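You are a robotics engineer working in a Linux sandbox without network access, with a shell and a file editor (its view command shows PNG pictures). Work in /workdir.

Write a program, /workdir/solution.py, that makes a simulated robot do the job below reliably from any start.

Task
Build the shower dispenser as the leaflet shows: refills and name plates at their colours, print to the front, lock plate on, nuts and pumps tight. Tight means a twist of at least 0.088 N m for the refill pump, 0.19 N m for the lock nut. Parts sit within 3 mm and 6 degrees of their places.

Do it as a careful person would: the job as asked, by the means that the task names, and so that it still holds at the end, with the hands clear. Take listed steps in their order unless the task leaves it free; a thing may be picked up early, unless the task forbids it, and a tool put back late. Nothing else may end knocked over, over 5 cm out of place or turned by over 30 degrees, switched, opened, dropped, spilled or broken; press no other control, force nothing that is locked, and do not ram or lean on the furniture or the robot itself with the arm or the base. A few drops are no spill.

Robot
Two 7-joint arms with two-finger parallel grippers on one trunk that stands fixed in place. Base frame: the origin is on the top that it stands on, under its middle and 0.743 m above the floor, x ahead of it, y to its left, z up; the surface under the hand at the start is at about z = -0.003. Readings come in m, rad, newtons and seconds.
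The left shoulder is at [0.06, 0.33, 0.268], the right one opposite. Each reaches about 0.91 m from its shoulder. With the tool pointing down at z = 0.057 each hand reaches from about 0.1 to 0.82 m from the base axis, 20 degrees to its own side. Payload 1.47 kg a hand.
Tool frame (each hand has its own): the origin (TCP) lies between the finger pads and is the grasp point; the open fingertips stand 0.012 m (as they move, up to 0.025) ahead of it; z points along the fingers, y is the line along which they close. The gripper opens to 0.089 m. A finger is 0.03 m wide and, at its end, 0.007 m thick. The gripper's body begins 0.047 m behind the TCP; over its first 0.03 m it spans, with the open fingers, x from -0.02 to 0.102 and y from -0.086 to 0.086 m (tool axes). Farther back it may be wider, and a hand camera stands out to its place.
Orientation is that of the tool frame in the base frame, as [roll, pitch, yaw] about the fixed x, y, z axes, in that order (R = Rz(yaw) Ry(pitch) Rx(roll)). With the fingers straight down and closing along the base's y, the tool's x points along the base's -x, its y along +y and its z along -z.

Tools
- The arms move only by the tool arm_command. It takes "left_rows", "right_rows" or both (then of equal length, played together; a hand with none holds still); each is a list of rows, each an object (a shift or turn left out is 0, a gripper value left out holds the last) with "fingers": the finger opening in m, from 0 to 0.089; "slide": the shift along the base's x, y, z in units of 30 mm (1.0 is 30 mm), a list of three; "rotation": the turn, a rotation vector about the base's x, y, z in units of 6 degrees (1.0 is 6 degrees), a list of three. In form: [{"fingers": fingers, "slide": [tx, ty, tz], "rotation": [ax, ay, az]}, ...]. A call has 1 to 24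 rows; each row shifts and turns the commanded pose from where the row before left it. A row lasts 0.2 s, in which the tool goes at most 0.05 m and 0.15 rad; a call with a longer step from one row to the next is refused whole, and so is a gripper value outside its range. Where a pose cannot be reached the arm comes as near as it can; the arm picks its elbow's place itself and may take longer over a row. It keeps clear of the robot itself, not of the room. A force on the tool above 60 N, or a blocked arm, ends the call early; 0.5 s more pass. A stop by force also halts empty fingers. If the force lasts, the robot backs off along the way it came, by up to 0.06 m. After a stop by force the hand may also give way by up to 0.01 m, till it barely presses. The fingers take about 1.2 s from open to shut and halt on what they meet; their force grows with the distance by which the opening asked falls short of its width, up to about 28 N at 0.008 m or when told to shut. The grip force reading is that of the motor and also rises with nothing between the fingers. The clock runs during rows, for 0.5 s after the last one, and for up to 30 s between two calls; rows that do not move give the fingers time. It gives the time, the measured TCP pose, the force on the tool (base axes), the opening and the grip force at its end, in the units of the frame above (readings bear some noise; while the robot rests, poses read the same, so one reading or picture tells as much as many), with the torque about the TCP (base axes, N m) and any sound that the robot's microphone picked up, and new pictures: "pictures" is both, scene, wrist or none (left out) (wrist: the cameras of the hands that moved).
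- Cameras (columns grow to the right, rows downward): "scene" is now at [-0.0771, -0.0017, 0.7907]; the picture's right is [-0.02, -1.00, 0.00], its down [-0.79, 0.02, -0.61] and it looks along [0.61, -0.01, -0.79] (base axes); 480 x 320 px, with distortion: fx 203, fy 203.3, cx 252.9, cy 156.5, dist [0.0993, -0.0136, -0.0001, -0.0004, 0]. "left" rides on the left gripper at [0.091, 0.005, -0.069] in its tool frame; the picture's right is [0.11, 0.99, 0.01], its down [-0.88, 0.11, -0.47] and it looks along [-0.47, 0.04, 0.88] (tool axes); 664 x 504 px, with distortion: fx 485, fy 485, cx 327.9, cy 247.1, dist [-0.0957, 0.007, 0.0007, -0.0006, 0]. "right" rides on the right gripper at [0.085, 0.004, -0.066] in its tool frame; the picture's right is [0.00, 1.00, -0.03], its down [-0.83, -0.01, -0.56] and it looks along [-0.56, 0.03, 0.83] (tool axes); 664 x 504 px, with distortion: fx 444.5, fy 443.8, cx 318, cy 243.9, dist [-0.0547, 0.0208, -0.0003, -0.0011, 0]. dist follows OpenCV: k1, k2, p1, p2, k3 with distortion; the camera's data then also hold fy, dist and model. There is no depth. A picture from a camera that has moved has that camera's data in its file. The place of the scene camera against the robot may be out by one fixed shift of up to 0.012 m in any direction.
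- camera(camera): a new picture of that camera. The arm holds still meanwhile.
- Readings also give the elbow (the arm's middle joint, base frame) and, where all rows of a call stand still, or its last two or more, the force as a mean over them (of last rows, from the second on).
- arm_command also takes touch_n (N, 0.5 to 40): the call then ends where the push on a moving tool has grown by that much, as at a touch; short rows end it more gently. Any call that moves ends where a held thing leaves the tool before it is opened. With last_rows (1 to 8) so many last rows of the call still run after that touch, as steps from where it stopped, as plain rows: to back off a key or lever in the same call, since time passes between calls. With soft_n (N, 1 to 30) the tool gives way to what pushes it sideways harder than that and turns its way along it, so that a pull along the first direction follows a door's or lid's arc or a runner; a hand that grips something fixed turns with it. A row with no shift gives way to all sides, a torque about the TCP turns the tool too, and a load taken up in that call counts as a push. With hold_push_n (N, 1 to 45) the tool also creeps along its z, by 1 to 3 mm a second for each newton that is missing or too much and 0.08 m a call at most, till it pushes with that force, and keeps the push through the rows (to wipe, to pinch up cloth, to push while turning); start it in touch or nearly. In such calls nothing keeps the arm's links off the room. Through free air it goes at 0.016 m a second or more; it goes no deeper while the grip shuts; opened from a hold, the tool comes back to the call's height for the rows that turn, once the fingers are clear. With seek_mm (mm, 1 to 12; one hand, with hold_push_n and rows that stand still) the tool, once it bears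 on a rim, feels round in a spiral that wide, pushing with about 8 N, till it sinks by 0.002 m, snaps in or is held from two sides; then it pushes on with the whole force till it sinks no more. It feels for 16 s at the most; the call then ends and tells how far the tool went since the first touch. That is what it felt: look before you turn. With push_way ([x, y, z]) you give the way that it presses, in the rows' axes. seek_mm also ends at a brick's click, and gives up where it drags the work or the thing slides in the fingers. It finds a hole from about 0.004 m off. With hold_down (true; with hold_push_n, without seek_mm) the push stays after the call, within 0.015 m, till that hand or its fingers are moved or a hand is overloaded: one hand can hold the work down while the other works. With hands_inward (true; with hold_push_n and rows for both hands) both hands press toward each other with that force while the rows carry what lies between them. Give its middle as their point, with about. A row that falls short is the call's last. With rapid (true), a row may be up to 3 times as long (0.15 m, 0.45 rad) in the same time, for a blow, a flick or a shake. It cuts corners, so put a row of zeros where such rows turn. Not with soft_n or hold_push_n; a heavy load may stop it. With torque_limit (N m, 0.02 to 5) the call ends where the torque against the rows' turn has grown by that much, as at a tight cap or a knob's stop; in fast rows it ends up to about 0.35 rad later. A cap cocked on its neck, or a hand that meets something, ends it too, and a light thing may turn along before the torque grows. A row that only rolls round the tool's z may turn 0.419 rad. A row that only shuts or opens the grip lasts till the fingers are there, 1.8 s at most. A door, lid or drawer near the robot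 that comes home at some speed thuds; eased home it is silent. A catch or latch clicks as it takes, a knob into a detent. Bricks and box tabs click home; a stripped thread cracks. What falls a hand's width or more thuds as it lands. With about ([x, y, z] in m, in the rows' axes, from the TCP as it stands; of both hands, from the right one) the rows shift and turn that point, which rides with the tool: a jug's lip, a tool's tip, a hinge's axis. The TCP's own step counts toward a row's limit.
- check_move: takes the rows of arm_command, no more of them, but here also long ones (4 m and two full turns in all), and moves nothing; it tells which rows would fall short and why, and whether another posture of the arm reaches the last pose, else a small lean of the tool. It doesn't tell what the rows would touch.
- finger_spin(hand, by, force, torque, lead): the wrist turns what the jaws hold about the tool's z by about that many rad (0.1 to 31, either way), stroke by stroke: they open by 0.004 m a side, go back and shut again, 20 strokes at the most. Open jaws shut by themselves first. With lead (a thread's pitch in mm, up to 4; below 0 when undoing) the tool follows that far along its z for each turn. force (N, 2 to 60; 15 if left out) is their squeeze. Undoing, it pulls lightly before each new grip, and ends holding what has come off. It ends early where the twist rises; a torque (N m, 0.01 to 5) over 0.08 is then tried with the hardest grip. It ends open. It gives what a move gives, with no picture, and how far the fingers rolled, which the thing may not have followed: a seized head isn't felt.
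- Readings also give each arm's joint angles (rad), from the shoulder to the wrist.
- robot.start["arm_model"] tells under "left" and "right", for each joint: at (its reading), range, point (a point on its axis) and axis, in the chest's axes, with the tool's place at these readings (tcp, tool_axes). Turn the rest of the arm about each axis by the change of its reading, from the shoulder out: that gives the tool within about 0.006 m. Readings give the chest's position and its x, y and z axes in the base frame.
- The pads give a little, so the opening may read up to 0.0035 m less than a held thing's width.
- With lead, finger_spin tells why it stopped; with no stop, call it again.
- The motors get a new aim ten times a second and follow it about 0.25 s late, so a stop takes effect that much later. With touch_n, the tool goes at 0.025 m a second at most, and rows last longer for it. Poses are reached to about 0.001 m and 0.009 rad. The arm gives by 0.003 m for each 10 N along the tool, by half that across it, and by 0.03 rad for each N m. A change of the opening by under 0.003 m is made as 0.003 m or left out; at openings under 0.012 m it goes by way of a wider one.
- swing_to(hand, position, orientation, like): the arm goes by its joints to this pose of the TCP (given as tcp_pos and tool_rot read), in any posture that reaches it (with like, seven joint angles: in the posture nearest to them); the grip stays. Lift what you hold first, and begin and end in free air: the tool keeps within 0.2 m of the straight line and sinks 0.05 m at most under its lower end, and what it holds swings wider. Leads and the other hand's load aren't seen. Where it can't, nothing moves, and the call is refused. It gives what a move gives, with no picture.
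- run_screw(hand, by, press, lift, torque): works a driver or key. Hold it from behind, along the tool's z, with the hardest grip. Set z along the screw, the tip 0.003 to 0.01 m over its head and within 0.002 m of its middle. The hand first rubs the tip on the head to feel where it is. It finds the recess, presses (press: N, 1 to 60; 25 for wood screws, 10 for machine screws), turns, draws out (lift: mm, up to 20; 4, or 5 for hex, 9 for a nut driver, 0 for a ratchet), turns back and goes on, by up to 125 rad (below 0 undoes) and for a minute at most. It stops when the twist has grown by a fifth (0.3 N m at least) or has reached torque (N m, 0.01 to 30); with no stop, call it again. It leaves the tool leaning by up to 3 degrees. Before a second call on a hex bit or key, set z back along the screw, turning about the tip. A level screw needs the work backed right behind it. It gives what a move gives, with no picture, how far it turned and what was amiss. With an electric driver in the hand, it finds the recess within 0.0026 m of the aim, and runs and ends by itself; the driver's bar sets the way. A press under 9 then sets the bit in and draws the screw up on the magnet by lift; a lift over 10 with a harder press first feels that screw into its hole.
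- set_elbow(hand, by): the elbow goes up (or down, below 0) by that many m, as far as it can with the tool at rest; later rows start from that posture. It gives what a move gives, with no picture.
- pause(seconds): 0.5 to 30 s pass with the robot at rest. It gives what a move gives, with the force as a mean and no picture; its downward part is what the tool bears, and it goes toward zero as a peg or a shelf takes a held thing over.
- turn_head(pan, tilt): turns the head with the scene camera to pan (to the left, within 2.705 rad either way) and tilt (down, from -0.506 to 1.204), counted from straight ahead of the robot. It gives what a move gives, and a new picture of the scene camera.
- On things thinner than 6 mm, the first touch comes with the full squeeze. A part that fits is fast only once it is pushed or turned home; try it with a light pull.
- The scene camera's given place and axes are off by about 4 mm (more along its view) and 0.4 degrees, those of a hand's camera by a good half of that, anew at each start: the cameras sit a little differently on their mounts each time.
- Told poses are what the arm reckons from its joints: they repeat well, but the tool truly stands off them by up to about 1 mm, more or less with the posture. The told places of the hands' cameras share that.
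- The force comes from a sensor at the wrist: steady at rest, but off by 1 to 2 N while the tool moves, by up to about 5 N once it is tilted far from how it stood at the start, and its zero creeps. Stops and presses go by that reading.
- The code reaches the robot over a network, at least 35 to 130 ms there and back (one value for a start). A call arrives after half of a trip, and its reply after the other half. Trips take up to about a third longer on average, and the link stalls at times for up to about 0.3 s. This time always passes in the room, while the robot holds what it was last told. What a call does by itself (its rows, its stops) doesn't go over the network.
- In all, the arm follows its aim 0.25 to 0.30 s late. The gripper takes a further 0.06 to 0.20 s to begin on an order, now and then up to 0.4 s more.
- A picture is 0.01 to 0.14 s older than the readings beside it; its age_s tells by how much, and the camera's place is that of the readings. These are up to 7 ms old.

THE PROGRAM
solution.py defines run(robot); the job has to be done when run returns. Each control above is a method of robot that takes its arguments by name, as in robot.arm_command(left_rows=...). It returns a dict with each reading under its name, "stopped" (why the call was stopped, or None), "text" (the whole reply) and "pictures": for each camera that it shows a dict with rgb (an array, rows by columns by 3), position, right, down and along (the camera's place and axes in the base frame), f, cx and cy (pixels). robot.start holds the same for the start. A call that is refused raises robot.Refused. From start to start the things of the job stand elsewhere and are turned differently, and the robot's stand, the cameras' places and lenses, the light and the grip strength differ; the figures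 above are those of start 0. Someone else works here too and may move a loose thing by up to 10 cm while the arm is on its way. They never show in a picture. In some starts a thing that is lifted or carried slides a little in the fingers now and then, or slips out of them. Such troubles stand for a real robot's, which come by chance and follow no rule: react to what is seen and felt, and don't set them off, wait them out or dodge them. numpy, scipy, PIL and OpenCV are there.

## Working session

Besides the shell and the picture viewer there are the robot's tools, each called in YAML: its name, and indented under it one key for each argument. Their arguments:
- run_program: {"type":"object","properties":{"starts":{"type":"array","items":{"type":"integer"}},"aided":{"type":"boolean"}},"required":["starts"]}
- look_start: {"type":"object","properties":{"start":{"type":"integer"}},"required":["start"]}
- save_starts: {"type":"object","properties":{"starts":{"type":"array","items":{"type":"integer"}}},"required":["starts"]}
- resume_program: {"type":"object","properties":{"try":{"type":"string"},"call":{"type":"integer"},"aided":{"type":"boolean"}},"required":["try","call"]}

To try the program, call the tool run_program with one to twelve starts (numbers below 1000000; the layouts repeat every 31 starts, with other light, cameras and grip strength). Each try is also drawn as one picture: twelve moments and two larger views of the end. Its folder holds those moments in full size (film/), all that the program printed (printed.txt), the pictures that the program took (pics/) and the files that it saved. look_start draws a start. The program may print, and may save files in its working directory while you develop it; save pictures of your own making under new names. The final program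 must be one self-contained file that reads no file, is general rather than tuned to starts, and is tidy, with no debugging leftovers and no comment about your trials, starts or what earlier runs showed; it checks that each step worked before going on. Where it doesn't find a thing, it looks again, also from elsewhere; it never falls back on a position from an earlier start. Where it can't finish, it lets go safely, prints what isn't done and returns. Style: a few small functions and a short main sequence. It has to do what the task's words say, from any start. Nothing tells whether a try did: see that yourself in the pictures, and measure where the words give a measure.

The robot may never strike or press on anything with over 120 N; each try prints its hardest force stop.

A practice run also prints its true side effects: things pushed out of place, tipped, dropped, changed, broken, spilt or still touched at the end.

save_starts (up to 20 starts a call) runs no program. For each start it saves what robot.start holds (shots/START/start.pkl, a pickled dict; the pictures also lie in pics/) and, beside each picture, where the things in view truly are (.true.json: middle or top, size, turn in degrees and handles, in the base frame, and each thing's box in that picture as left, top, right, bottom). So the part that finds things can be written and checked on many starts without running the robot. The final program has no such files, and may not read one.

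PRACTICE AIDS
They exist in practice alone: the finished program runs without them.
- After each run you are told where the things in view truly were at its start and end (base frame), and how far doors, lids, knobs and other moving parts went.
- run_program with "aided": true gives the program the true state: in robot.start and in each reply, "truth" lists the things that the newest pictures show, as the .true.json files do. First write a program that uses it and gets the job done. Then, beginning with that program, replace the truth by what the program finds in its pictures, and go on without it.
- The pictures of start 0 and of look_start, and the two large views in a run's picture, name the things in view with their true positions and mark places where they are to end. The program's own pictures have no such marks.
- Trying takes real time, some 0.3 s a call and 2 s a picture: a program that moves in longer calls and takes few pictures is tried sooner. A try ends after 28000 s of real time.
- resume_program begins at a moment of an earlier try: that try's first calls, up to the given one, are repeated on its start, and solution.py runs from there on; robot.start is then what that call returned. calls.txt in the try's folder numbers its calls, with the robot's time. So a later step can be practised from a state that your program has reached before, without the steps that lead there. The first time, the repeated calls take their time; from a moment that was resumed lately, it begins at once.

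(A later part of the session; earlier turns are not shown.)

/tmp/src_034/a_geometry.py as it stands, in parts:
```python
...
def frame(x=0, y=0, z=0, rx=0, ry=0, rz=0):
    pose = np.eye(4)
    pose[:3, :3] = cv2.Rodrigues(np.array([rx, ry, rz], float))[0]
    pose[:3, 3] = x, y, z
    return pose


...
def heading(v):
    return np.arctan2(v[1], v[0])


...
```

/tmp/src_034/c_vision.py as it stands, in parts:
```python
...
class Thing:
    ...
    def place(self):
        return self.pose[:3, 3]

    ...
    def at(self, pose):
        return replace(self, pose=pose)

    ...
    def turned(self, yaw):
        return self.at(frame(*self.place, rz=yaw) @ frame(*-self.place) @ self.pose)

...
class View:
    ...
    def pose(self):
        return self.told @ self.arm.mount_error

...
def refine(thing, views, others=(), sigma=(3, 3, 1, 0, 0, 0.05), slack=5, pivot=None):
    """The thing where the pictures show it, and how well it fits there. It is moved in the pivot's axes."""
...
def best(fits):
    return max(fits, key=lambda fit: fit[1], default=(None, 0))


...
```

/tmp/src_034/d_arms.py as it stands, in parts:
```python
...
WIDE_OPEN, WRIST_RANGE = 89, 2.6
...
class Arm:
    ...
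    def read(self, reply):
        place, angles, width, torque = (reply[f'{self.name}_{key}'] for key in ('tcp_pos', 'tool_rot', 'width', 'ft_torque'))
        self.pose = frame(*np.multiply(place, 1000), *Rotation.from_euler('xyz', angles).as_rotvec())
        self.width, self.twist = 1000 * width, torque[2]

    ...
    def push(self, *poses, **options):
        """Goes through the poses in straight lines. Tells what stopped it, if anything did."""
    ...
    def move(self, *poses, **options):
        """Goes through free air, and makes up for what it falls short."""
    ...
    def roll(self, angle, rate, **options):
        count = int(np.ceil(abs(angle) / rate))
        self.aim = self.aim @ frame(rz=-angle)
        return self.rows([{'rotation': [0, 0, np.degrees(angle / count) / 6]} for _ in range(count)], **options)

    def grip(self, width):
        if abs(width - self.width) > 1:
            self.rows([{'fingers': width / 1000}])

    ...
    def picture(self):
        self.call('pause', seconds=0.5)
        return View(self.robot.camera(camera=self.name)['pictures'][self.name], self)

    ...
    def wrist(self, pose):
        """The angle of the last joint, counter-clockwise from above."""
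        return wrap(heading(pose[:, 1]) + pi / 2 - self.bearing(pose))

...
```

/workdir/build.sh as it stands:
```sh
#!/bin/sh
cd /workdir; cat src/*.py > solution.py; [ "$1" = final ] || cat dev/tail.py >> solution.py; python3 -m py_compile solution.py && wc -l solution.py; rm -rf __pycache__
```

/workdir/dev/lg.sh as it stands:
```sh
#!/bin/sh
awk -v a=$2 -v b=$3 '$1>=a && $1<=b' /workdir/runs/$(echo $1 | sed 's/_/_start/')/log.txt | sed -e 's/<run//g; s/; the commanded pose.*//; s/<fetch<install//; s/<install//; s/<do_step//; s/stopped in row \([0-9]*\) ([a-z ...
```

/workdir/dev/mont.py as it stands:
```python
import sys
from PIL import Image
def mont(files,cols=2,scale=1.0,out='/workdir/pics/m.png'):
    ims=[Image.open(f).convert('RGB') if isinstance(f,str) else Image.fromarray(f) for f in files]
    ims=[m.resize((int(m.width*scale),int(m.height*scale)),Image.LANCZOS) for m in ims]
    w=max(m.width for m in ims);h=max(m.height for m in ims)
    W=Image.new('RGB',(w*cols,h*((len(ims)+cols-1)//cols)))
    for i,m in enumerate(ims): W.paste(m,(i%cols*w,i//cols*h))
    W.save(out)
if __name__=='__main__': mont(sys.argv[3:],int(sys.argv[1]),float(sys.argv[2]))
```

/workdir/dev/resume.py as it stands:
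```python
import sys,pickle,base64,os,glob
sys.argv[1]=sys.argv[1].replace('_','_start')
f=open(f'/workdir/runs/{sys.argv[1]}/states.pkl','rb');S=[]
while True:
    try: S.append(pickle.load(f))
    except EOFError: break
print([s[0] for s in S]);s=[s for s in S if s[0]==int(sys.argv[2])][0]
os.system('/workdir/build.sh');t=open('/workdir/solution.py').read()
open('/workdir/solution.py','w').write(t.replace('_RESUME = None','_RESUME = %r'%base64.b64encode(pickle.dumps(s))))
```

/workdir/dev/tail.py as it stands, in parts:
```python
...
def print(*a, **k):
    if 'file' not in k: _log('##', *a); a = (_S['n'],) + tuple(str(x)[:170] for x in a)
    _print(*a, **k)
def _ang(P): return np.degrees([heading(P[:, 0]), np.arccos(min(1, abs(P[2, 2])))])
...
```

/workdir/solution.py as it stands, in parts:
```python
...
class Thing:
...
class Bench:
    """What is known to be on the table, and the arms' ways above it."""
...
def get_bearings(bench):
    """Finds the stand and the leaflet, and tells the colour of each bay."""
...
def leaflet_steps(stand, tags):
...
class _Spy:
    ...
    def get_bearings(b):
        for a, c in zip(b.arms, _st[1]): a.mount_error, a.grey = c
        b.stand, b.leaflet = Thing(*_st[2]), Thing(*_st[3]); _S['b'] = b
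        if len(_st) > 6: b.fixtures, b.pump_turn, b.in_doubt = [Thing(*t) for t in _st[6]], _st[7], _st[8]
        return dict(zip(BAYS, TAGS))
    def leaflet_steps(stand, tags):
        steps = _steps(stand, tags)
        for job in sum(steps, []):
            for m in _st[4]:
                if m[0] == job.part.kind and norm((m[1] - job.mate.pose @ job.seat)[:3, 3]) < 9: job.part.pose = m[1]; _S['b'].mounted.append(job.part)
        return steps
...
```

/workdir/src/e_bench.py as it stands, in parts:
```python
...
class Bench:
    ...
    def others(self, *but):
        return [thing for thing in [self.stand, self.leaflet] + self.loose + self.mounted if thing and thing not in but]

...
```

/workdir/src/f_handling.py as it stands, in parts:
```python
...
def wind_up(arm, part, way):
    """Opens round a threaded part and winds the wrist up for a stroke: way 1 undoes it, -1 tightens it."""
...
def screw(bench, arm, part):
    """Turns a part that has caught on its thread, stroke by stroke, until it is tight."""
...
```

```bash
cd /workdir; dev/lg.sh 034_88 303 312 250; echo; dev/lg.sh 034_88 350 360 200; echo; dev/lg.sh 034_62 380 388 200;  echo; dev/lg.sh 034_67 301 309 200; echo;  dev/lg.sh 034_67 718 726 200
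```

```text
303 569 swing<fly<travel l [576.8 174.5 219.7] y-90.0 F [-0.5, 0.7, 0.3] T -0.01 w88.8 [0.3 0.2 0. 1.8 -0. 1.1 -1.3] 
305 570 FIT inspect brass nut 0.70 [576.4 303.9 3. ] [0.1 0. ] d [-0.1 -0.2 -0.7] [0. 0. 0.]
305 570 PLAN ('right', 'brass nut', array([0. , 51.6]), [(array([9.4, 50.7]), '-1.1'), (array([12. , 50.7]), '-1.0')]) dt0.0
306 572 move<fly<park l [576.9 174. 324.8] y-89.9 F [-0.6, 0.8, 0.6] T -0.01 w88.8 
307 575 swing<fly<park l [284.4 370. 559.5] y45.9 F [-0.2, 0.9, 0.7] T -0.01 w88.8 [-0.2 -0.5 0. 1.5 0. 2.2 0.6] 
308 579 swing<fly<travel r [552.7 293.8 220.1] y0.4 F [-0.3, -0.8, -0.4] T 0.06 w88.4 [1.4 1.1 -0.8 0.9 -0.2 0.8 1.2] 
309 580 move<fly<travel r [557.4 303.8 220.1] y0.4 F [-0.3, -0.4, -0.7] T 0.02 w88.4 
310 582 grip<pick r [557.4 303.9 220.1] y0.4 F [-0.4, -0.5, -0.7] T 0.03 w50.3 
311 590 move<descend<pick r [553.6 308. 98.7] y-1.1 F [-0.4, -0.6, -0.7] T 0.02 w50.3 STOP6 the arm was blocked (upper arm on something outside)
311 590 TEXT ['the right upper arm leant on something, up to 43 N', 'hardest press of base, trunk or arm so far: 67 N', 'stops so far: 1']
311 590 SETBACK move<descend<pick STOP6 the arm was blocked (upper arm on something outside)
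311 590 ## Once more, as STOP6 the arm was blocked (upper arm on something outside)
311 590 FREED
312 591 move<fly<travel r [553.1 308. 219.1] y-1.1 F [-0.6, -0.6, -0.9] T 0.03 w50.3 
312 591 TEXT ['hardest press of base, trunk or arm so far: 67 N', 'stops so far: 1']

350 661 FIT inspect brass nut 0.71 [577. 304. 2.9] [6.9 0. ] d [0.4 -0.2 -0.3] [0. 0. -0.]
350 661 PLAN ('right', 'brass nut', array([0. , 51.6]), [(array([2.6, 36.7]), '-1.0'), (array([12. , 50.7]), '-1.0')]) dt0.0
351 664 move<fly<park l [576.7 174.2 325.1] y-90.0 F [-0.6, 0.7, 0.6] T -0.02 w88.8 
351 664 TEXT ['hardest press of base, trunk or arm so far: 67 N', 'stops so far: 1']
352 666 swing<fly<park l [284.9 370.3 560.8] y45.9 F [-0.9, 0.9, 0.5] T -0.02 w88.8 [-0.2 -0.5 0. 1.5 0. 2.2 0.6] 
352 666 TEXT ['hardest press of base, trunk or arm so far: 67 N', 'stops so far: 1']
353 669 swing<fly<travel r [557.2 302. 219.9] y6.7 F [0.0, -0.2, -0.6] T 0.0 w88.4 [1.3 1. -0.5 1. -0.5 0.7 1.3] 
353 669 TEXT ['hardest press of base, trunk or arm so far: 67 N', 'stops so far: 1']
354 671 grip<pick r [558. 301.2 219.6] y7.2 F [0.0, -0.6, -0.6] T 0.03 w37.4 
354 671 TEXT ['hardest press of base, trunk or arm so far: 67 N', 'stops so far: 1']
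355 678 move<descend<pick r [557.6 301.6 52.2] y7.2 F [0.1, -1.0, -0.7] T 0.07 w37.4 
355 678 TEXT ['hardest press of base, trunk or arm so far: 67 N', 'stops so far: 1']
356 679 TEXT ['hardest press of base, trunk or arm so far: 67 N', 'stops so far: 1']
357 679 FIT pick brass nut 0.90 [577.4 303.1 2.9] [6.9 0. ] d [0.4 -0.8 0. ] [0. 0. 0.]
358 680 grip<pick r [557.6 301.6 52.6] y7.2 F [0.1, -1.0, -0.8] T 0.08 w33.3 
358 680 TEXT ['hardest press of base, trunk or arm so far: 67 N', 'stops so far: 1']
359 682 pick r [559.3 303.1 38.8] y6.4 F [-0.1, -0.7, -0.7] T 0.04 w33.3 
359 682 TEXT ['the right upper arm leant on something, up to 31 N', 'hardest press of base, trunk or arm so far: 67 N', 'stops so far: 1']
359 682 SETBACK pick something is in the way to the brass nut
359 682 ## Once more, as something is in the way to the brass nut.
359 682 FREED
360 684 move<fly<travel r [557.7 300.6 219.5] y6.9 F [-0.1, -0.4, -0.9] T 0.0 w33.3 
360 684 TEXT ['the right upper arm leant on something, up to 30 N', 'hardest press of base, trunk or arm so far: 67 N', 'stops so far: 1']

380 759 FIT inspect brass nut 0.81 [491.1 285.2 1.6] [0. 0.] d [0.2 -0. 0.3] [0. 0. -0.1]
380 759 PLAN ('left', 'brass nut', array([60., 0.]), [(array([12. , 49.9]), '1.2'), (array([12. , 49.9]), '2.1')]) dt0.0
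381 766 swing<fly<travel l [491.1 285.4 220.6] y60.2 F [-0.3, -0.5, 0.3] T 0.0 w88.8 [-0. -0.1 0.1 2.2 0. 1.1 1.1] 
382 767 grip<pick l [491. 285.3 220.4] y60.2 F [-0.3, -0.5, 0.2] T 0.0 w49.6 
383 775 move<descend<pick l [490.6 285.2 50.7] y60.2 F [-0.1, -0.6, 0.2] T 0.0 w49.6 
385 776 FIT pick brass nut 0.78 [490.9 285.3 1.6] [0. 0.] d [-0.1 0.2 0. ] [0. 0. 0.]
386 777 grip<pick l [490.5 285.2 50.7] y60.1 F [-0.2, -0.6, 0.2] T 0.01 w31.4 
387 779 pick l [491. 285. 37.3] y60.2 F [-0.1, -0.4, 0.9] T 0.01 w31.4 STOP2 touch
387 779 SETBACK pick something is in the way to the brass nut
387 779 ## Once more, as something is in the way to the brass nut.
387 779 FREED
388 781 move<fly<park l [490.3 285.1 219.5] y60.2 F [-0.2, -0.4, 0.0] T 0.0 w31.4 

301 568 FIT inspect brass nut 0.75 [446.2 227.6 -1.6] [6.9 0. ] d [0.2 0. -0.3] [0. 0. -0.]
301 568 PLAN ('left', 'brass nut', array([60., 0.]), [(array([12. , 49.1]), '1.4'), (array([12. , 49.1]), '2.1')]) dt0.0
302 576 swing<fly<travel l [445.8 227.8 219.9] y66.7 F [-0.1, 0.0, 0.4] T 0.0 w88.8 [0.2 -0.2 0.1 2.3 0. 1.1 1.4] 
303 577 grip<pick l [445.8 227.8 219.9] y67.2 F [-0.1, -0.3, 0.4] T 0.0 w48.8 
304 584 move<descend<pick l [446.2 227.9 47.5] y67.1 F [-0.3, 0.0, 0.1] T 0.01 w48.8 
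306 586 FIT pick brass nut 0.75 [446.4 226.6 -1.6] [6.9 0. ] d [0.3 -0.9 0. ] [0. 0. 0.]
307 587 grip<pick l [446.1 227.9 47.5] y67.1 F [-0.1, -0.2, 0.4] T 0.01 w30.8 
308 589 pick l [446.3 226. 34.2] y67.2 F [-0.6, -0.3, 1.5] T 0.01 w31.2 STOP2 touch
308 589 SETBACK pick something is in the way to the brass nut
308 589 ## Once more, as something is in the way to the brass nut.
308 589 FREED
309 591 move<fly<park l [445.7 226.5 219.8] y67.2 F [0.0, -0.2, 0.3] T -0.01 w30.8 

718 1345 FIT inspect pump 0.74 [490.5 153.6 49.3] [148.5 0. ] d [0. -0.7 0. ] [0. 0. -2.4]
718 1345 PLAN ('left', 'pump', array([-90., 0.]), [(array([12. , 44.5]), '1.4'), (array([12. , 44.5]), '1.8')]) dt0.0
719 1348 swing<fly<travel l [490.8 153.8 219.7] y58.4 F [-0.2, -0.2, 0.3] T 0.03 w88.8 [0.3 -0. 0.1 2.1 0. 1.1 1.4] 
720 1350 grip<pick l [490.8 153.6 219.5] y58.4 F [-0.3, -0.5, 0.2] T 0.02 w44.5 
721 1354 move<descend<pick l [490.5 153.5 123.1] y58.4 F [-0.1, -0.1, 0.4] T 0.03 w44.5 
723 1356 FIT pick pump 0.71 [491. 154.2 49.3] [148.2 0. ] d [0.6 0.6 0. ] [0. 0. -0.4]
724 1357 grip<pick l [490.3 153.6 122.9] y58.4 F [-0.4, -0.2, 0.2] T 0.02 w26.4 
725 1359 pick l [491.6 153.9 111.3] y58.5 F [0.4, 0.2, 2.1] T 0.03 w26.4 STOP2 touch
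725 1359 SETBACK pick something is in the way to the pump
725 1359 ## Once more, as something is in the way to the pump.
725 1359 FREED
726 1360 move<fly<park l [490.8 154. 219.5] y58.4 F [0.0, -0.4, 0.3] T 0.02 w26.4 
```

```bash
cd /workdir; grep -c "in the way" runs/02[248]_*/log.txt | grep -v ":0"; dev/lg.sh 034_62 410 440 200 | grep -E "FIT (inspect|pick)|PLAN| pick|grip<pick"; echo; dev/lg.sh 034_67 330 365 200 | grep -E "FIT (inspect|pick)|PLAN| pick|grip<pick"; echo; dev/lg.sh 034_67 750 785 200 | grep -E "FIT (inspect|pick)|PLAN| pick|grip<pick"; echo; dev/lg.sh 034_65 404 462 200 | grep -E "FIT (inspect|pick)|PLAN| pick|grip<pick"; sed -n 387p runs/034_start62/calls.txt | cut -c1-600; python3 dev/rv.py 034_62 385 034_67 306 723
```

```text
runs/028_start53/log.txt:2
426 858 FIT inspect brass nut 0.75 [490.7 285. 1.4] [6.6 0. ] d [-0.1 0.1 0.2] [0. 0. -0.1]
426 858 PLAN ('left', 'brass nut', array([90., 0.]), [(array([12. , 49.9]), '1.8'), (array([12. , 49.9]), '2.1')]) dt0.0
428 868 grip<pick l [490.9 285.4 220.3] y96.6 F [-0.4, -0.4, 0.2] T 0.01 w50.0 
431 876 FIT pick brass nut 0.73 [490.8 285.1 1.4] [6.6 0. ] d [0.1 0. 0. ] [0. 0. 0.]
432 877 grip<pick l [490.2 285.5 51. ] y96.6 F [-0.3, -0.4, 0.4] T 0.02 w31.8 
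433 879 pick l [490.6 285.2 28.4] y96.6 F [-0.4, -0.4, 0.3] T 0.01 w31.8 
434 880 grip<pick l [490.6 285.2 28.3] y96.6 F [-0.4, -0.5, 0.4] T 0.01 w26.3 

348 674 FIT inspect brass nut 0.77 [446.3 227.5 -1.6] [6.9 0. ] d [0.4 -0.2 -0.7] [0. 0. -0.]
348 674 PLAN ('left', 'brass nut', array([90., 0.]), [(array([12. , 49.1]), '2.0'), (array([12. , 49.1]), '2.1')]) dt0.0
350 685 grip<pick l [446.9 228.1 219.9] y96.9 F [-0.1, -0.1, 0.1] T 0.01 w48.8 
353 693 FIT pick brass nut 0.64 [446.5 226.8 -1.6] [6.9 0. ] d [0.2 -0.7 0. ] [0. 0. 0.]
354 695 grip<pick l [446. 227.6 47.1] y96.9 F [0.0, -0.5, 0.4] T 0.01 w30.8 
355 696 pick l [446.3 226.8 24.8] y96.9 F [-0.1, -0.3, 0.5] T 0.01 w30.8 
356 698 grip<pick l [446.4 226.8 24.9] y96.9 F [0.0, -0.3, 0.4] T 0.01 w25.2 

765 1433 FIT inspect pump 0.83 [489.9 154.1 49. ] [61.5 0. ] d [-0.2 0.7 -0.7] [0. 0. -0.3]
765 1433 PLAN ('left', 'pump', array([-90., 0.]), [(array([12. , 44.5]), '-0.1'), (array([12. , 44.5]), '1.8')]) dt0.0
767 1438 grip<pick l [489.8 153.4 220.1] y-28.5 F [-0.3, -0.4, 0.3] T 0.03 w43.9 
770 1444 FIT pick pump 0.80 [490.5 153.8 49. ] [61.2 0. ] d [0.5 -0.3 0. ] [0. 0. -0.3]
771 1445 grip<pick l [489.8 154. 122.7] y-28.5 F [-0.5, -0.3, 0.3] T 0.03 w26.0 
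772 1447 pick l [490.4 154. 94.2] y-29.0 F [-0.4, -0.3, 0.3] T 0.02 w26.0 
773 1448 grip<pick l [490.4 154.1 94.4] y-29.0 F [-0.5, -0.3, 0.8] T 0.02 w20.4 

409 788 FIT inspect brass nut 0.71 [558. 198.7 1.7] [-6.9 0. ] d [0. -0.2 -0.3] [0. 0. -0.1]
409 788 PLAN ('left', 'brass nut', array([-90. , 11.5]), [(array([12. , 48.6]), '-1.5'), (array([12. , 48.6]), '0.3')]) dt0.0
411 794 grip<pick l [558.7 204.1 219.6] y-97.0 F [-0.7, -1.4, -0.6] T 0.01 w48.8 
414 803 FIT pick brass nut 0.44 [557.7 198.3 1.7] [-6.9 0. ] d [-0.3 -0.4 0. ] [0. 0. 0.]
454 882 FIT inspect brass nut 0.69 [558. 198.7 2.2] [-0.1 0. ] d [-0.2 -0.4 -0. ] [0. 0. -0.1]
454 882 PLAN ('left', 'brass nut', array([-60. , 11.5]), [(array([2.3, 34.6]), '-0.9'), (array([12. , 48.6]), '0.3')]) dt0.0
456 890 grip<pick l [555.8 203.1 220.3] y-60.2 F [-1.0, -0.9, -1.0] T 0.03 w34.8 
459 899 FIT pick brass nut 0.66 [558. 199. 2.2] [-0.1 0. ] d [0. 0.3 0. ] [0. 0. 0.]
460 900 grip<pick l [555.5 202.9 51.1] y-60.2 F [-0.7, -0.8, -0.9] T 0.02 w30.8 
461 902 pick l [555.5 203.3 36.9] y-60.1 F [-0.5, -0.9, -0.9] T 0.02 w30.8 STOP2 touch
461 902 SETBACK pick something is in the way to the brass nut
387 778.8 s arm_command
```

View /workdir/pics/m.png

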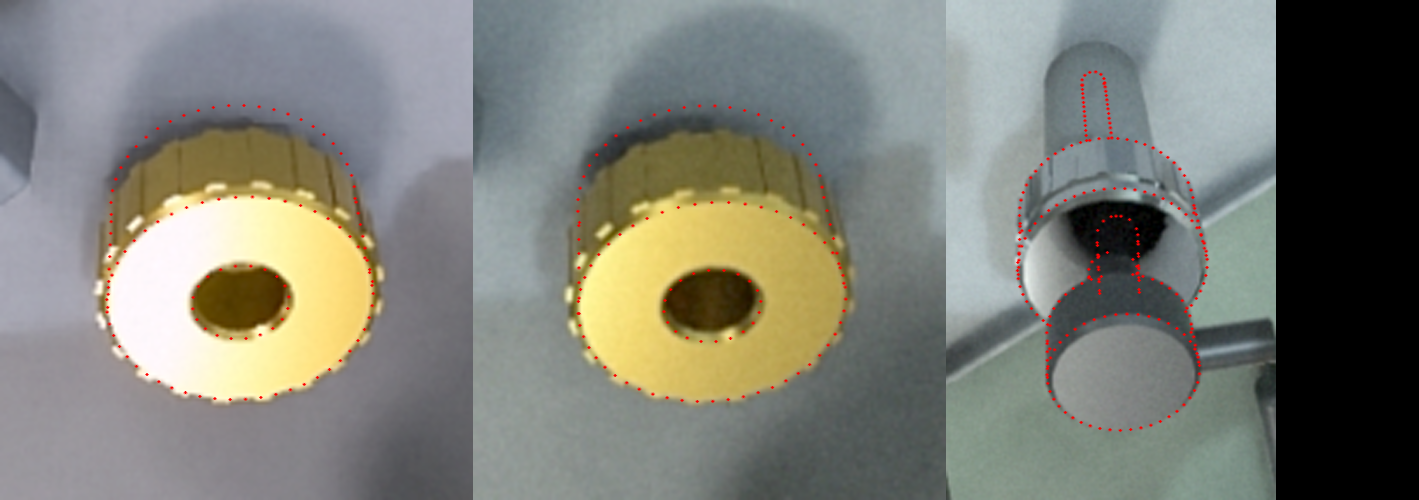

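```bash
cd /workdir; grep -n "width + 6" /tmp/src_027/f_handling.py; awk '/DONE lock plate/{f=1} /PLAN.*pump/{f=0} f && /grip<(screw|tighten)/' runs/034_start63/log.txt | grep -o "w[0-9.]* *$" | tr -d '\n'; echo; dev/lg.sh 034_104 395 545 200 | grep -E "FIT (insp|see_load|pick|sight)|PLAN|RELAY| insert|set_down|##|DONE|DEFER" | head -60; grep -H "FIT check_seat.*pump" runs/034_*/log.txt | sed 's/runs.034_start//; s/.log.txt//; s/FIT check_seat<fasten<run pump//; s/\[[^]]*\]//; s/d \[[^]]*\]//; s/  */ /g' | awk '{printf "%s | ", $0} NR%3==0{print ""}'
```

```text
157:    arm.grip(min(opening, width + 6))
w32.8  w26.8  w26.8  w27.2  w26.4  w27.2  w26.4  w27.2  w26.4  w26.4  w32.4  w32.8  w27.2  w26.4  w27.2  w26.4  w27.2  w26.4  w27.2  w26.4  w26.4  w32.4  
407 777 DONE brass nut
415 790 FIT inspect brass nut 0.70 [549.5 245.3 3.1] [6.8 0. ] d [-0.1 -0.2 -0.2] [0. 0. 0.]
415 790 DEFER brass nut
421 801 FIT inspect brass nut 0.68 [549. 245.3 3. ] [6.9 0. ] d [-0.6 -0.1 -0.1] [0. 0. 0.1]
421 801 RELAY (array([428. , -84. , -1.2]), array([180., 0.])) dt22.4
421 801 PLAN ('left', 'brass nut', array([75., 0.]), [(array([11.5, 51.6]), '1.6'), (array([12. , 51.6]), '-1.0')]) dt22.4
426 838 FIT pick brass nut 0.71 [549.3 244.3 3. ] [6.9 0. ] d [0.4 -0.9 0. ] [0. 0. 0.]
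433 849 FIT see_load<set_down brass nut 0.61 [427.9 -83.8 195.2] [-179.7 0.2] d [0.2 -0.1 0.4] [0. -0. 0.]
433 849 FIT see_load<set_down brass nut 0.62 [428. -83.8 195.3] [-179.7 0.4] d [0.2 -0. 0.4] [0.3 -0.1 0. ]
434 858 move<descend<set_down l [427.6 -83.4 33.5] y-104.7 F [-0.1, 0.3, -0.7] T 0.01 w27.6 
435 860 set_down l [428.4 -84.2 25.9] y-104.7 F [0.3, 0.4, 0.2] T 0.02 w27.6 STOP6 touch
436 861 grip<let_go<set_down l [428.3 -83.1 25.8] y-104.7 F [0.0, 0.4, -0.6] T 0.01 w51.6 
445 877 FIT inspect brass nut 0.63 [416.7 -75.7 4.3] [-179.6 0.2] d [-11.8 9. 5.1] [-0. -0. 0.1]
445 877 PLAN ('right', 'brass nut', array([-150. , 11.5]), [(array([12. , 51.6]), '-0.1'), (array([12. , 51.6]), '-0.5')]) dt0.0
450 890 FIT pick brass nut 0.59 [420.1 -79.2 4.3] [-179.6 0.2] d [3.4 -3.5 0. ] [0. 0. 0.]
457 900 FIT see_load<take_aim<insert brass nut 0.55 [686. -86.2 194. ] [152.8 0.3] d [0. -0.1 -1. ] [0. -0. -0.]
457 900 FIT see_load<take_aim<insert brass nut 0.65 [681.2 -86.4 188.2] [152.8 1.3] d [-4.8 -0.4 3.3] [-0.1 1.1 -0. ]
457 900 FIT sight_stand<take_aim<insert stand 0.81 [581. 15.5 -1.2] [167.1 0. ] d [-0.1 0.3 0. ] [0. 0. -0.8]
462 906 FIT see_load<take_aim<insert brass nut 0.61 [681.8 -7.9 152.6] [152.1 0.1] d [0. -0.2 -2.1] [-0. 0. -0.]
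462 906 FIT see_load<take_aim<insert brass nut 0.68 [675.4 -7.9 146.1] [152. 4.4] d [-6.4 -0.2 4.3] [-0.2 4.4 0. ]
462 906 FIT sight_stand<take_aim<insert stand 0.72 [580.9 15.1 -1.2] [167.2 0. ] d [-0.2 -0.4 0. ] [0. 0. 0.1]
463 908 insert r [676.4 -7.6 175.5] y2.1 F [-1.2, 0.7, -0.1] T -0.04 w28.1 STOP4 touch
464 910 insert r [676.8 -7.3 175.5] y2.0 F [-2.1, 0.2, 3.4] T -0.04 w28.1 
465 916 insert r [680.4 -8.4 165.1] y2.0 F [-1.4, 1.0, 0.4] T -0.03 w28.1 STOP2 sank
465 916 SETBACK insert the brass nut does not go into its seat
465 916 ## Once more, as the brass nut does not go into its seat.
471 921 FIT see_load<take_aim<insert brass nut 0.38 [684.5 -88.1 196.3] [152.2 0.1] d [-0. -0.1 4. ] [0. -0. -0.]
471 921 FIT see_load<take_aim<insert brass nut 0.51 [684.7 -88. 193.2] [152.1 5. ] d [0.2 0.1 -2.2] [0.2 -5.1 -0. ]
471 921 FIT sight_stand<take_aim<insert stand 0.81 [582.6 15.4 -1.2] [167.2 0. ] d [1.7 0.3 0. ] [0. 0. 0.]
475 926 FIT see_load<take_aim<insert brass nut 0.53 [682.9 -7.3 151.5] [152.2 0.1] d [-0. -0. 2.3] [0. -0. -0.]
475 926 FIT see_load<take_aim<insert brass nut 0.55 [683.1 -7.2 150.5] [152.2 2.7] d [0.2 0. -1.7] [0.1 -2.7 -0. ]
475 926 FIT sight_stand<take_aim<insert stand 0.76 [582.6 15.4 -1.2] [167.2 0. ] d [0.1 -0.1 0. ] [0. 0. -0.]
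476 929 insert r [678.6 -7.3 175. ] y2.2 F [-1.0, 0.4, -0.1] T -0.04 w28.1 STOP4 touch
477 930 insert r [678.9 -7.1 175. ] y2.2 F [0.1, 0.2, 3.7] T -0.03 w28.1 
478 935 insert r [681.5 -7.5 166.1] y2.1 F [0.3, 0.5, 0.1] T -0.04 w28.1 STOP2 sank
478 935 SETBACK insert the brass nut does not go into its seat
478 935 ## Once more, as the brass nut does not go into its seat.
483 939 FIT see_load<take_aim<insert brass nut 0.46 [686. -87.5 195.4] [152.1 0.1] d [-0. 0.2 6. ] [0. -0. 0.]
483 939 FIT see_load<take_aim<insert brass nut 0.51 [687.1 -87.5 194.3] [152. 4.8] d [1. 0.3 -1.1] [0.2 -4.7 0. ]
483 939 FIT sight_stand<take_aim<insert stand 0.81 [582.7 15.7 -1.2] [167.2 0. ] d [0.1 0.4 0. ] [0. 0. 0.]
487 944 FIT see_load<take_aim<insert brass nut 0.53 [683.4 -7.4 151.8] [152.2 0.1] d [-0. -0.2 0. ] [0. -0. -0.]
487 944 FIT see_load<take_aim<insert brass nut 0.55 [684.2 -7.4 150.3] [152.1 5. ] d [0.8 -0.2 -1.5] [0.2 -4.9 -0. ]
487 944 FIT sight_stand<take_aim<insert stand 0.71 [582.7 15.2 -1.2] [167.3 0. ] d [0. -0.6 0. ] [0. 0. 0.1]
488 947 insert r [678.9 -6.9 175.1] y2.1 F [-0.9, 0.6, 0.0] T -0.04 w28.1 STOP4 touch
489 948 insert r [678.7 -6.8 175.1] y2.2 F [-1.2, 0.3, 3.0] T -0.04 w28.1 
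490 952 insert r [681.4 -7.7 165.9] y2.4 F [0.2, 0.3, 0.6] T -0.05 w28.1 STOP2 sank
490 952 SETBACK insert the brass nut does not go into its seat
490 952 ## Once more, as the brass nut does not go into its seat.
495 957 FIT see_load<set_down<free_hands brass nut 0.46 [420. -79.6 195. ] [-179.6 0.1] d [-0. 0. 3.1] [0. -0. 0.]
495 957 FIT see_load<set_down<free_hands brass nut 0.53 [417.8 -80.9 195.6] [-179.6 3.9] d [-2.2 -1.3 0.7] [-2. 3.4 0. ]
496 966 move<descend<set_down r [415.7 -81.6 41.6] y30.4 F [-0.4, 0.6, -1.0] T -0.02 w28.1 
497 968 set_down<free_hands<take_stock r [415.8 -81.2 34.2] y30.4 F [-1.2, 0.8, 0.4] T -0.05 w28.1 STOP6 touch
498 969 grip<let_go<set_down r [415.8 -81.2 34.1] y30.4 F [-0.9, 0.9, -0.3] T -0.05 w52.1 
530 1008 FIT sight_stand<find_seated<take_stock stand 0.74 [582.7 14.9 -1.2] [167.5 0. ] d [0.4 -0.2 0. ] [0. 0. -0.2]
536 1032 FIT inspect brass nut 0.78 [417.1 -79.2 -1.8] [6.8 0. ] d [0.2 0.2 -0.9] [0. 0. 0.1]
536 1032 PLAN ('right', 'brass nut', array([30. , 11.5]), [(array([12. , 51.6]), '0.0'), (array([12. , 51.6]), '-0.5')]) dt0.0
541 1046 FIT pick brass nut 0.00 [413. -75.9 -1.8] [6.8 0. ] d [-4.1 3.4 0. ] [0. 0. 0.]
541 1046 ## Once more, as the brass nut is not where it was expected.
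104:733 1404 0.84 [166.2 0. ] [0. 0. 2.2] | 104:794 1511 0.84 [164.1 0. ] [ 0. 0. -0.5] | 104:858 1615 0.83 [167.2 0. ] [0. 0. 1.4] | 
62:675 1374 0.82 [-133.4 0. ] [ 0. 0. -2.1] | 62:757 1519 0.85 [-105.5 0. ] [0. 0. 5.7] | 62:824 1639 0.84 [-99.2 0. ] [ 0. 0. -4.8] | 
62:887 1751 0.81 [-102.1 0. ] [ 0. 0. -3.9] | 63:542 1105 0.72 [-16.4 0. ] [0. 0. 1.5] | 63:620 1259 0.74 [-91.3 0. ] [0. 0. 5.8] | 
63:685 1374 0.71 [-88.6 0. ] [ 0. 0. -1.6] | 63:745 1479 0.74 [-87.9 0. ] [ 0. 0. -4.3] | 65:741 1421 0.84 [-169.1 0. ] [0. 0. 0.] | 
65:830 1588 0.82 [166.7 0. ] [ 0. 0. -1.8] | 65:911 1722 0.77 [169.5 0. ] [0. 0. 1.8] | 65:983 1845 0.76 [168.5 0. ] [0. 0. 1.9] | 
66:610 1128 0.85 [-129.3 0. ] [0. 0. 3.1] | 66:698 1296 0.83 [-86.1 0. ] [ 0. 0. -2.1] | 66:781 1463 0.78 [-75.2 0. ] [0. 0. 3.4] | 
66:868 1627 0.79 [-82.4 0. ] [0. 0. 5.5] | 66:931 1758 0.72 [-78.8 0. ] [ 0. 0. -3.7] | 66:998 1876 0.78 [-86.7 0. ] [ 0. 0. -4.3] | 
66:1083 2036 0.75 [-79.8 0. ] [ 0. 0. -3.5] | 67:622 1178 0.80 [-7.8 0. ] [ 0. 0. -0.9] | 67:710 1332 0.84 [-112.9 0. ] [ 0. 0. -1.] | 
67:823 1530 0.72 [-105.7 0. ] [ 0. 0. -3.1] | 67:911 1691 0.76 [-114.7 0. ] [0. 0. 1.4] | 67:969 1795 0.72 [-110. 0.] [ 0. 0. -0.1] | 
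68:582 1116 0.80 [-57.4 0. ] [ 0. 0. -1.1] | 68:677 1283 0.84 [29.1 0. ] [ 0. 0. -1.8] | 68:762 1422 0.83 [28.9 0. ] [ 0. 0. -1.2] | 
68:842 1550 0.81 [33.3 0. ] [ 0. 0. -0.5] | 69:554 1105 0.80 [24.6 0. ] [ 0. 0. -4.5] | 69:639 1261 0.79 [-0.1 0. ] [ 0. 0. -0.4] | 
69:709 1386 0.76 [4.5 0. ] [ 0. 0. -4.1] | 69:771 1500 0.78 [-2.8 0. ] [ 0. 0. -4.2] | 69:848 1648 0.78 [4.5 0. ] [ 0. 0. -0.9] | 
70:584 1102 0.76 [-158.6 0. ] [ 0. 0. -3.] | 70:678 1266 0.74 [-171.1 0. ] [0. 0. 0.7] | 70:759 1401 0.73 [-169.9 0. ] [0. 0. 0.4] | 
70:834 1523 0.74 [-168.4 0. ] [0. 0. 0.7] | 80:637 1182 0.82 [56.8 0. ] [0. 0. 5.8] | 80:735 1363 0.83 [168.9 0. ] [ 0. 0. -2.8] | 
80:824 1511 0.79 [164.5 0. ] [0. 0. 2.2] | 80:905 1649 0.76 [168.5 0. ] [0. 0. 0.3] | 88:693 1348 0.78 [-146.6 0. ] [ 0. 0. -2.4] | 
88:776 1501 0.82 [160.4 0. ] [0. 0. 1.4] | 88:835 1600 0.77 [160.9 0. ] [0. 0. 5.7] | 88:899 1708 0.84 [162. 0.] [0. 0. 5.4] | 
```

```bash
cd /workdir; cat > dev/exp.sh <<'EOF'
#!/bin/sh
# exp.sh RUN STATECALL file : solution.py = dev build + experiment(bench, steps)
cd /workdir; python3 dev/resume.py $1 $2 > /dev/null; cat $3 >> solution.py; cat >> solution.py <<'E2'
def _run(robot):
    bench = Bench(robot); tags = get_bearings(bench); steps = leaflet_steps(bench.stand, tags)
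    bench.wanted = [j.part for s in steps for j in s if j.part not in bench.mounted]; bench.loose = [Thing(*t) for t in _st[5]]
    experiment(bench, steps)
E2
EOF
chmod +x dev/exp.sh; python3 dev/resume.py 034_68 0 2>&1 | head -1; dev/lg.sh 034_68 520 583 150 | grep -vE "grip<|pause"
```

```text
[84, 114, 144, 174, 203, 234, 271, 300, 404, 508, 677, 762, 842, 842]
521 1016 pick l [474.1 241.2 97. ] y-5.0 F [-0.3, -0.8, 0.0] T -0.01 w25.9 
523 1019 move<fly<travel l [473.7 241.3 287.7] y-5.0 F [-0.6, -0.8, -0.6] T -0.02 w20.4 
524 1020 swing<fly<travel l [484.7 -6. 287.9] y-60.5 F [-0.6, -0.6, 0.3] T -0.02 w20.4 [0.6 0.2 0. 1.6 -0. 1.3 -0.4] 
525 1021 move<fly<travel l [484.8 -1.8 287.8] y-60.1 F [-0.4, -0.9, -0.2] T 0.0 w20.4 
527 1022 FIT see_load<take_aim<insert pump 0.76 [484.1 -1.4 242.8] [29.4 0.2] d [-0.3 -0.1 3.5] [0. 0. -0.5]
527 1022 FIT see_load<take_aim<insert pump 0.75 [484.1 -1.4 242.9] [29.4 0.3] d [-0.3 -0.1 0.6] [0.2 0.1 -0.5]
527 1022 FIT sight_stand<take_aim<insert stand 0.75 [507.1 10.4 -0.2] [29.7 0. ] d [-0.2 0.3 0. ] [0. 0. 0.]
527 1022 FIT take_aim<insert teal refill 0.88 [553.1 36. 12.1] [29.7 0. ] d [-0.1 -0.8 0. ] [0. 0. 0.]
528 1024 move<fly<travel l [483.3 -3.8 287.1] y-60.1 F [-0.3, -0.7, 0.0] T -0.02 w20.4 
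529 1026 swing<fly<travel l [553.1 35.2 287.7] y-59.8 F [-0.5, -1.0, 0.2] T -0.01 w20.4 [0.5 0.3 -0. 1.4 0. 1.4 -0.5] 
530 1031 move<descend<insert l [553.2 35.6 183.3] y-59.7 F [-0.4, -0.5, -0.1] T -0.01 w20.4 
532 1032 FIT see_load<take_aim<insert pump 0.75 [552.4 35.3 138.6] [29.7 0. ] d [0.1 -0.1 -0.3] [-0.1 -0. -0.1]
532 1032 FIT see_load<take_aim<insert pump 0.80 [552.7 34.8 139.2] [29.6 0.1] d [0.3 -0.6 0.3] [-0.1 -0.1 -0.2]
532 1032 FIT sight_stand<take_aim<insert stand 0.73 [507.2 10.3 -0.2] [29.8 0. ] d [0.1 -0.1 0. ] [0. 0. 0.1]
532 1032 FIT take_aim<insert teal refill 0.76 [552.8 35.4 12.1] [29.8 0. ] d [-0.4 -0.5 0. ] [0. 0. 0.]
533 1036 insert l [553.1 35.3 164.2] y-59.7 F [-0.8, 1.5, 1.0] T -0.01 w20.4 STOP7 touch
535 1039 move<fly<travel l [553.7 35.3 219.7] y-59.7 F [-0.3, -1.0, -0.5] T -0.02 w44.4 
536 1040 swing<fly<travel l [552.3 35.3 219.7] y-60.2 F [0.0, -0.5, 0.0] T -0.01 w44.4 [0.5 0.4 0. 1.6 -0. 1.2 -0.5] 
538 1044 move<descend<screw l [552.6 35.6 164.1] y-60.2 F [-0.1, -0.7, 0.3] T 0.0 w47.7 
540 1046 move<wind_up<screw l [552.5 35.6 164.6] y-60.2 F [-0.3, -0.6, 0.1] T -0.01 w47.7 
541 1048 roll<wind_up<screw l [552.8 35.4 164.2] y105.6 F [-0.6, -0.6, 0.0] T -0.02 w47.7 
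543 1057 roll<screw<fasten l [552.9 36. 162.2] y-168.7 F [2.7, -0.4, -0.7] T 0.01 w20.4 
544 1058 roll<screw<fasten l [552.7 36.1 162.2] y-179.7 F [0.9, -0.9, -3.8] T 0.0 w20.4 
546 1062 move<wind_up<screw l [552.7 35.8 165. ] y-179.7 F [-0.2, -0.5, -0.3] T -0.02 w46.6 
547 1065 roll<wind_up<screw l [552.8 35.6 164. ] y29.1 F [-0.2, -0.4, 0.0] T 0.0 w46.6 
549 1071 roll<screw<fasten l [551.8 36. 163.2] y-180.0 F [-2.9, 0.2, 0.2] T 0.0 w20.4 
551 1074 move<wind_up<screw l [552.7 35.7 165. ] y-179.6 F [-0.3, -0.6, 0.1] T -0.01 w45.9 
552 1076 roll<wind_up<screw l [553.1 36.1 164.5] y-0.1 F [-0.4, -0.6, 0.3] T -0.02 w45.9 
554 1083 roll<screw<fasten l [551.4 36.1 163.4] y180.0 F [-2.8, -0.5, 0.2] T -0.01 w20.4 
556 1085 move<wind_up<screw l [552.4 36.1 165.1] y-179.6 F [0.1, -1.0, -0.1] T -0.02 w45.9 
557 1088 roll<wind_up<screw l [552.7 35.8 164.1] y0.0 F [-0.3, -0.5, 0.1] T -0.02 w45.9 
559 1093 roll<screw<fasten l [552.2 35.2 164.3] y-122.6 F [-0.9, -0.3, 0.0] T -0.08 w20.4 STOP12 torque
561 1095 roll<tighten<screw l [552.1 35.2 164.3] y-123.5 F [-0.2, -0.6, 0.2] T 0.07 w20.4 
563 1097 roll<tighten<screw l [552.1 35.2 164.3] y-125.1 F [-0.4, -0.7, -0.1] T 0.06 w20.4 
564 1098 roll<tighten<screw l [552.1 35.2 164.3] y-126.6 F [-0.3, -0.5, 0.3] T 0.06 w20.4 
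565 1099 roll<tighten<screw l [552.1 35.2 164.2] y-128.0 F [-0.5, -0.6, 0.0] T 0.09 w20.4 
567 1100 roll<tighten<screw l [552. 35.3 164.2] y-129.5 F [-0.4, -0.8, 0.2] T 0.07 w20.4 
569 1102 roll<tighten<screw l [552. 35.3 164.2] y-130.7 F [-0.3, -0.7, -0.1] T 0.08 w20.4 
571 1104 roll<tighten<screw l [552. 35.3 164.2] y-132.4 F [0.0, -0.6, 0.4] T 0.06 w20.4 
572 1105 roll<tighten<screw l [552. 35.3 164.1] y-133.6 F [0.0, -0.8, 0.2] T 0.12 w20.4 
574 1107 roll<tighten<screw l [551.9 35.4 163.9] y-135.0 F [-0.1, -0.6, 0.0] T 0.13 w20.4 
576 1109 roll<tighten<screw l [551.6 35.6 163.5] y-136.3 F [0.0, -0.3, 0.0] T 0.14 w20.4 
578 1111 roll<tighten<screw l [551.6 35.8 163.5] y-137.6 F [0.2, -0.4, -0.2] T 0.15 w20.4 
582 1116 FIT check_seat<fasten pump 0.80 [551.4 36.3 113.4] [-57.4 0. ] d [-1.2 0.7 -0.6] [0. 0. -1.1]
583 1117 move<wind_up<unscrew l [551.8 36.1 163.9] y-138.1 F [-0.2, -0.6, 0.1] T -0.01 w45.9 
```

```bash
cd /workdir; cat > /tmp/x1.py <<'EOF'
def experiment(bench, steps):
    job = [j for j in steps[4] if j.mate.colour == 'teal'][0]; part = job.part; arm = bench.left
    part.pose = frame(552.6, 35.6, 114.0, rz=np.radians(-57.4)); bench.mounted.append(part)
    bench.loose = [t for t in bench.loose if norm(t.place[:2] - [474, 241]) > 20]
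    def undo(total):
        while total > 0.005:
            held = wind_up(arm, part, 1); arm.grip(0); a = min(total, WRIST_RANGE - arm.wrist(arm.aim)); arm.roll(a, 0.2); total -= a
            part.pose = frame(*part.place, rz=heading((arm.pose @ held)[:, 0]))
    def see(tag):
        arm.grip(47); v = [arm.picture()]
        s, f = best(refine(part.at(frame(z=z) @ part.pose).turned(y), v, bench.others(part), sigma=(.5, .5, 2, 0, 0, 0.05), slack=2) for y in (0, .1, -.1) for z in (0, 3, 6.5))
        print(tag, 'tracked %.1f seen %.1f dz %.1f fit %.2f' % (_ang(part.pose)[0], _ang(s.pose)[0], s.place[2] - part.place[2], f))
        part.pose = frame(*part.place, rz=heading(s.pose[:, 0]))
    undo(np.radians(807 + 87)); see('undone'); screw(bench, arm, part); see('tight no lift')
    undo(np.radians(807 + 60)); 
    arm.move(frame(z=6) @ arm.aim); arm.push(*(frame(z=-z) @ arm.aim for z in (2, 4, 6, 8, 10)), touch_n=4)
    see('undone, lifted'); screw(bench, arm, part); see('tight lift')
EOF
dev/exp.sh 034_68 508 /tmp/x1.py
```

```text
(no output)
```

resume_program:
  try: "034_start68"
  call: 582

```text
start 68: the program ran to its end; ended at 1365 s after 139 calls; force stops 0; side effects: the hand isn't clear of triple nut1; picture: runs/035_start68/film.png
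truly, at the start (base frame, m): dispenser stand middle [0.515, 0.0, 0.062], turned 30.0 degrees; shampoo refill middle [0.503, -0.249, 0.059], turned -56.0 degrees; shampoo plate middle [0.413, -0.174, 0.017], turned -98.0 degrees; conditioner refill middle [0.582, -0.257, 0.059], turned 122.0 degrees; conditioner plate middle [0.496, -0.18, 0.017], turned -102.0 degrees; body wash refill middle [0.425, -0.275, 0.059], turned 135.0 degrees; body wash plate middle [0.572, -0.168, 0.017], turned 82.0 degrees; lock plate middle [0.564, 0.355, 0.016], turned -9.0 degrees; lock nut middle [0.594, 0.259, 0.009], turned 156.0 degrees; lock nut middle [0.496, 0.28, 0.009], turned -42.0 degrees; refill pump middle [0.636, 0.227, 0.049], turned 85.0 degrees; refill pump middle [0.556, 0.234, 0.049], turned 85.0 degrees; refill pump middle [0.477, 0.241, 0.049], turned 85.0 degrees; shower dispenser leaflet middle [0.222, -0.008, 0.131], turned 94.0 degrees; bottle tray middle [0.505, -0.222, 0.005], turned 87.0 degrees; pump tray middle [0.558, 0.29, 0.031], turned 85.0 degrees
truly, at the end (base frame, m): dispenser stand middle [0.513, -0.002, 0.062], turned 30.0 degrees; shampoo refill middle [0.46, -0.016, 0.068], turned 30.0 degrees; shampoo plate middle [0.485, -0.061, 0.027], turned 30.0 degrees; conditioner refill middle [0.507, 0.01, 0.068], turned 30.0 degrees; conditioner plate middle [0.532, -0.034, 0.027], turned 29.0 degrees; body wash refill middle [0.553, 0.036, 0.068], turned 28.0 degrees; body wash plate middle [0.578, -0.007, 0.027], turned 29.0 degrees; lock plate middle [0.506, 0.009, 0.108], turned -151.0 degrees; lock nut middle [0.426, -0.036, 0.117], turned -151.0 degrees; lock nut middle [0.587, 0.056, 0.117], turned 22.0 degrees; refill pump middle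 [0.636, 0.227, 0.049], turned 85.0 degrees; refill pump middle [0.556, 0.234, 0.049], turned 85.0 degrees; refill pump middle [0.556, 0.035, 0.109], turned 67.0 degrees; pump tray middle [0.558, 0.29, 0.031], turned 85.0 degrees; bottle tray middle [0.506, -0.222, 0.005], turned 87.0 degrees; shower dispenser leaflet middle [0.222, -0.008, 0.131], turned 94.0 degrees
536 undone tracked 118.7 seen 116.8 dz 4.8 fit 0.79
584 tight no lift tracked 7.0 seen 14.7 dz -0.6 fit 0.82
613 undone, lifted tracked 164.1 seen 169.3 dz -2.9 fit 0.45
647 tight lift tracked 66.3 seen 67.4 dz -1.3 fit 0.81
647 clock 1364.5 cpu 4
```

```bash
cd /workdir; python3 - <<'EOF'
s=open('/tmp/x1.py').read()
s=s[:s.index("    undo(np.radians(807 + 87))")].replace("for y in (0, .1, -.1) for z in (0, 3, 6.5)","for y in (0, .1, -.1, .2, -.2, .3, -.3) for z in (0, 5.5)")
s+='''    for extra in (30, 140, 250, 60, 330):
        undo(np.radians(807 + extra)); see('undone'); screw(bench, arm, part); see('tight no lift')
'''
open('/tmp/x2.py','w').write(s)
EOF
dev/exp.sh 034_68 508 /tmp/x2.py
```

```text
(no output)
```

resume_program:
  try: "034_start68"
  call: 582

```text
start 68: the program ran to its end; ended at 1788 s after 382 calls; force stops 0; side effects: the hand isn't clear of triple pump2; picture: runs/036_start68/film.png
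truly, at the start (base frame, m): dispenser stand middle [0.515, 0.0, 0.062], turned 30.0 degrees; shampoo refill middle [0.503, -0.249, 0.059], turned -56.0 degrees; shampoo plate middle [0.413, -0.174, 0.017], turned -98.0 degrees; conditioner refill middle [0.582, -0.257, 0.059], turned 122.0 degrees; conditioner plate middle [0.496, -0.18, 0.017], turned -102.0 degrees; body wash refill middle [0.425, -0.275, 0.059], turned 135.0 degrees; body wash plate middle [0.572, -0.168, 0.017], turned 82.0 degrees; lock plate middle [0.564, 0.355, 0.016], turned -9.0 degrees; lock nut middle [0.594, 0.259, 0.009], turned 156.0 degrees; lock nut middle [0.496, 0.28, 0.009], turned -42.0 degrees; refill pump middle [0.636, 0.227, 0.049], turned 85.0 degrees; refill pump middle [0.556, 0.234, 0.049], turned 85.0 degrees; refill pump middle [0.477, 0.241, 0.049], turned 85.0 degrees; shower dispenser leaflet middle [0.222, -0.008, 0.131], turned 94.0 degrees; bottle tray middle [0.505, -0.222, 0.005], turned 87.0 degrees; pump tray middle [0.558, 0.29, 0.031], turned 85.0 degrees
truly, at the end (base frame, m): dispenser stand middle [0.513, -0.002, 0.062], turned 30.0 degrees; shampoo refill middle [0.46, -0.016, 0.068], turned 30.0 degrees; shampoo plate middle [0.485, -0.061, 0.027], turned 30.0 degrees; conditioner refill middle [0.507, 0.01, 0.068], turned 30.0 degrees; conditioner plate middle [0.532, -0.034, 0.027], turned 29.0 degrees; body wash refill middle [0.553, 0.036, 0.068], turned 28.0 degrees; body wash plate middle [0.578, -0.008, 0.027], turned 29.0 degrees; lock plate middle [0.506, 0.009, 0.108], turned -151.0 degrees; lock nut middle [0.426, -0.036, 0.117], turned -151.0 degrees; lock nut middle [0.587, 0.055, 0.117], turned 22.0 degrees; refill pump middle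 [0.636, 0.227, 0.049], turned 85.0 degrees; refill pump middle [0.556, 0.234, 0.049], turned 85.0 degrees; refill pump middle [0.55, 0.035, 0.109], turned -73.0 degrees; pump tray middle [0.558, 0.29, 0.031], turned 85.0 degrees; bottle tray middle [0.506, -0.222, 0.005], turned 87.0 degrees; shower dispenser leaflet middle [0.222, -0.008, 0.131], turned 94.0 degrees
536 undone tracked 61.2 seen 58.7 dz 5.1 fit 0.77
581 tight no lift tracked -51.1 seen -47.1 dz -0.9 fit 0.79
608 undone tracked -178.6 seen -178.6 dz 4.8 fit 0.80
646 tight no lift tracked 64.6 seen 65.1 dz -1.5 fit 0.77
683 undone tracked 45.4 seen 44.9 dz 5.1 fit 0.78
732 tight no lift tracked -61.3 seen -61.0 dz -1.3 fit 0.78
760 undone tracked 88.1 seen 88.3 dz 4.8 fit 0.82
812 tight no lift tracked -30.3 seen -24.0 dz -0.9 fit 0.76
844 undone tracked 34.9 seen 34.6 dz 4.8 fit 0.83
890 tight no lift tracked -78.8 seen -74.1 dz -1.1 fit 0.81
890 clock 1787.8 cpu 11
```

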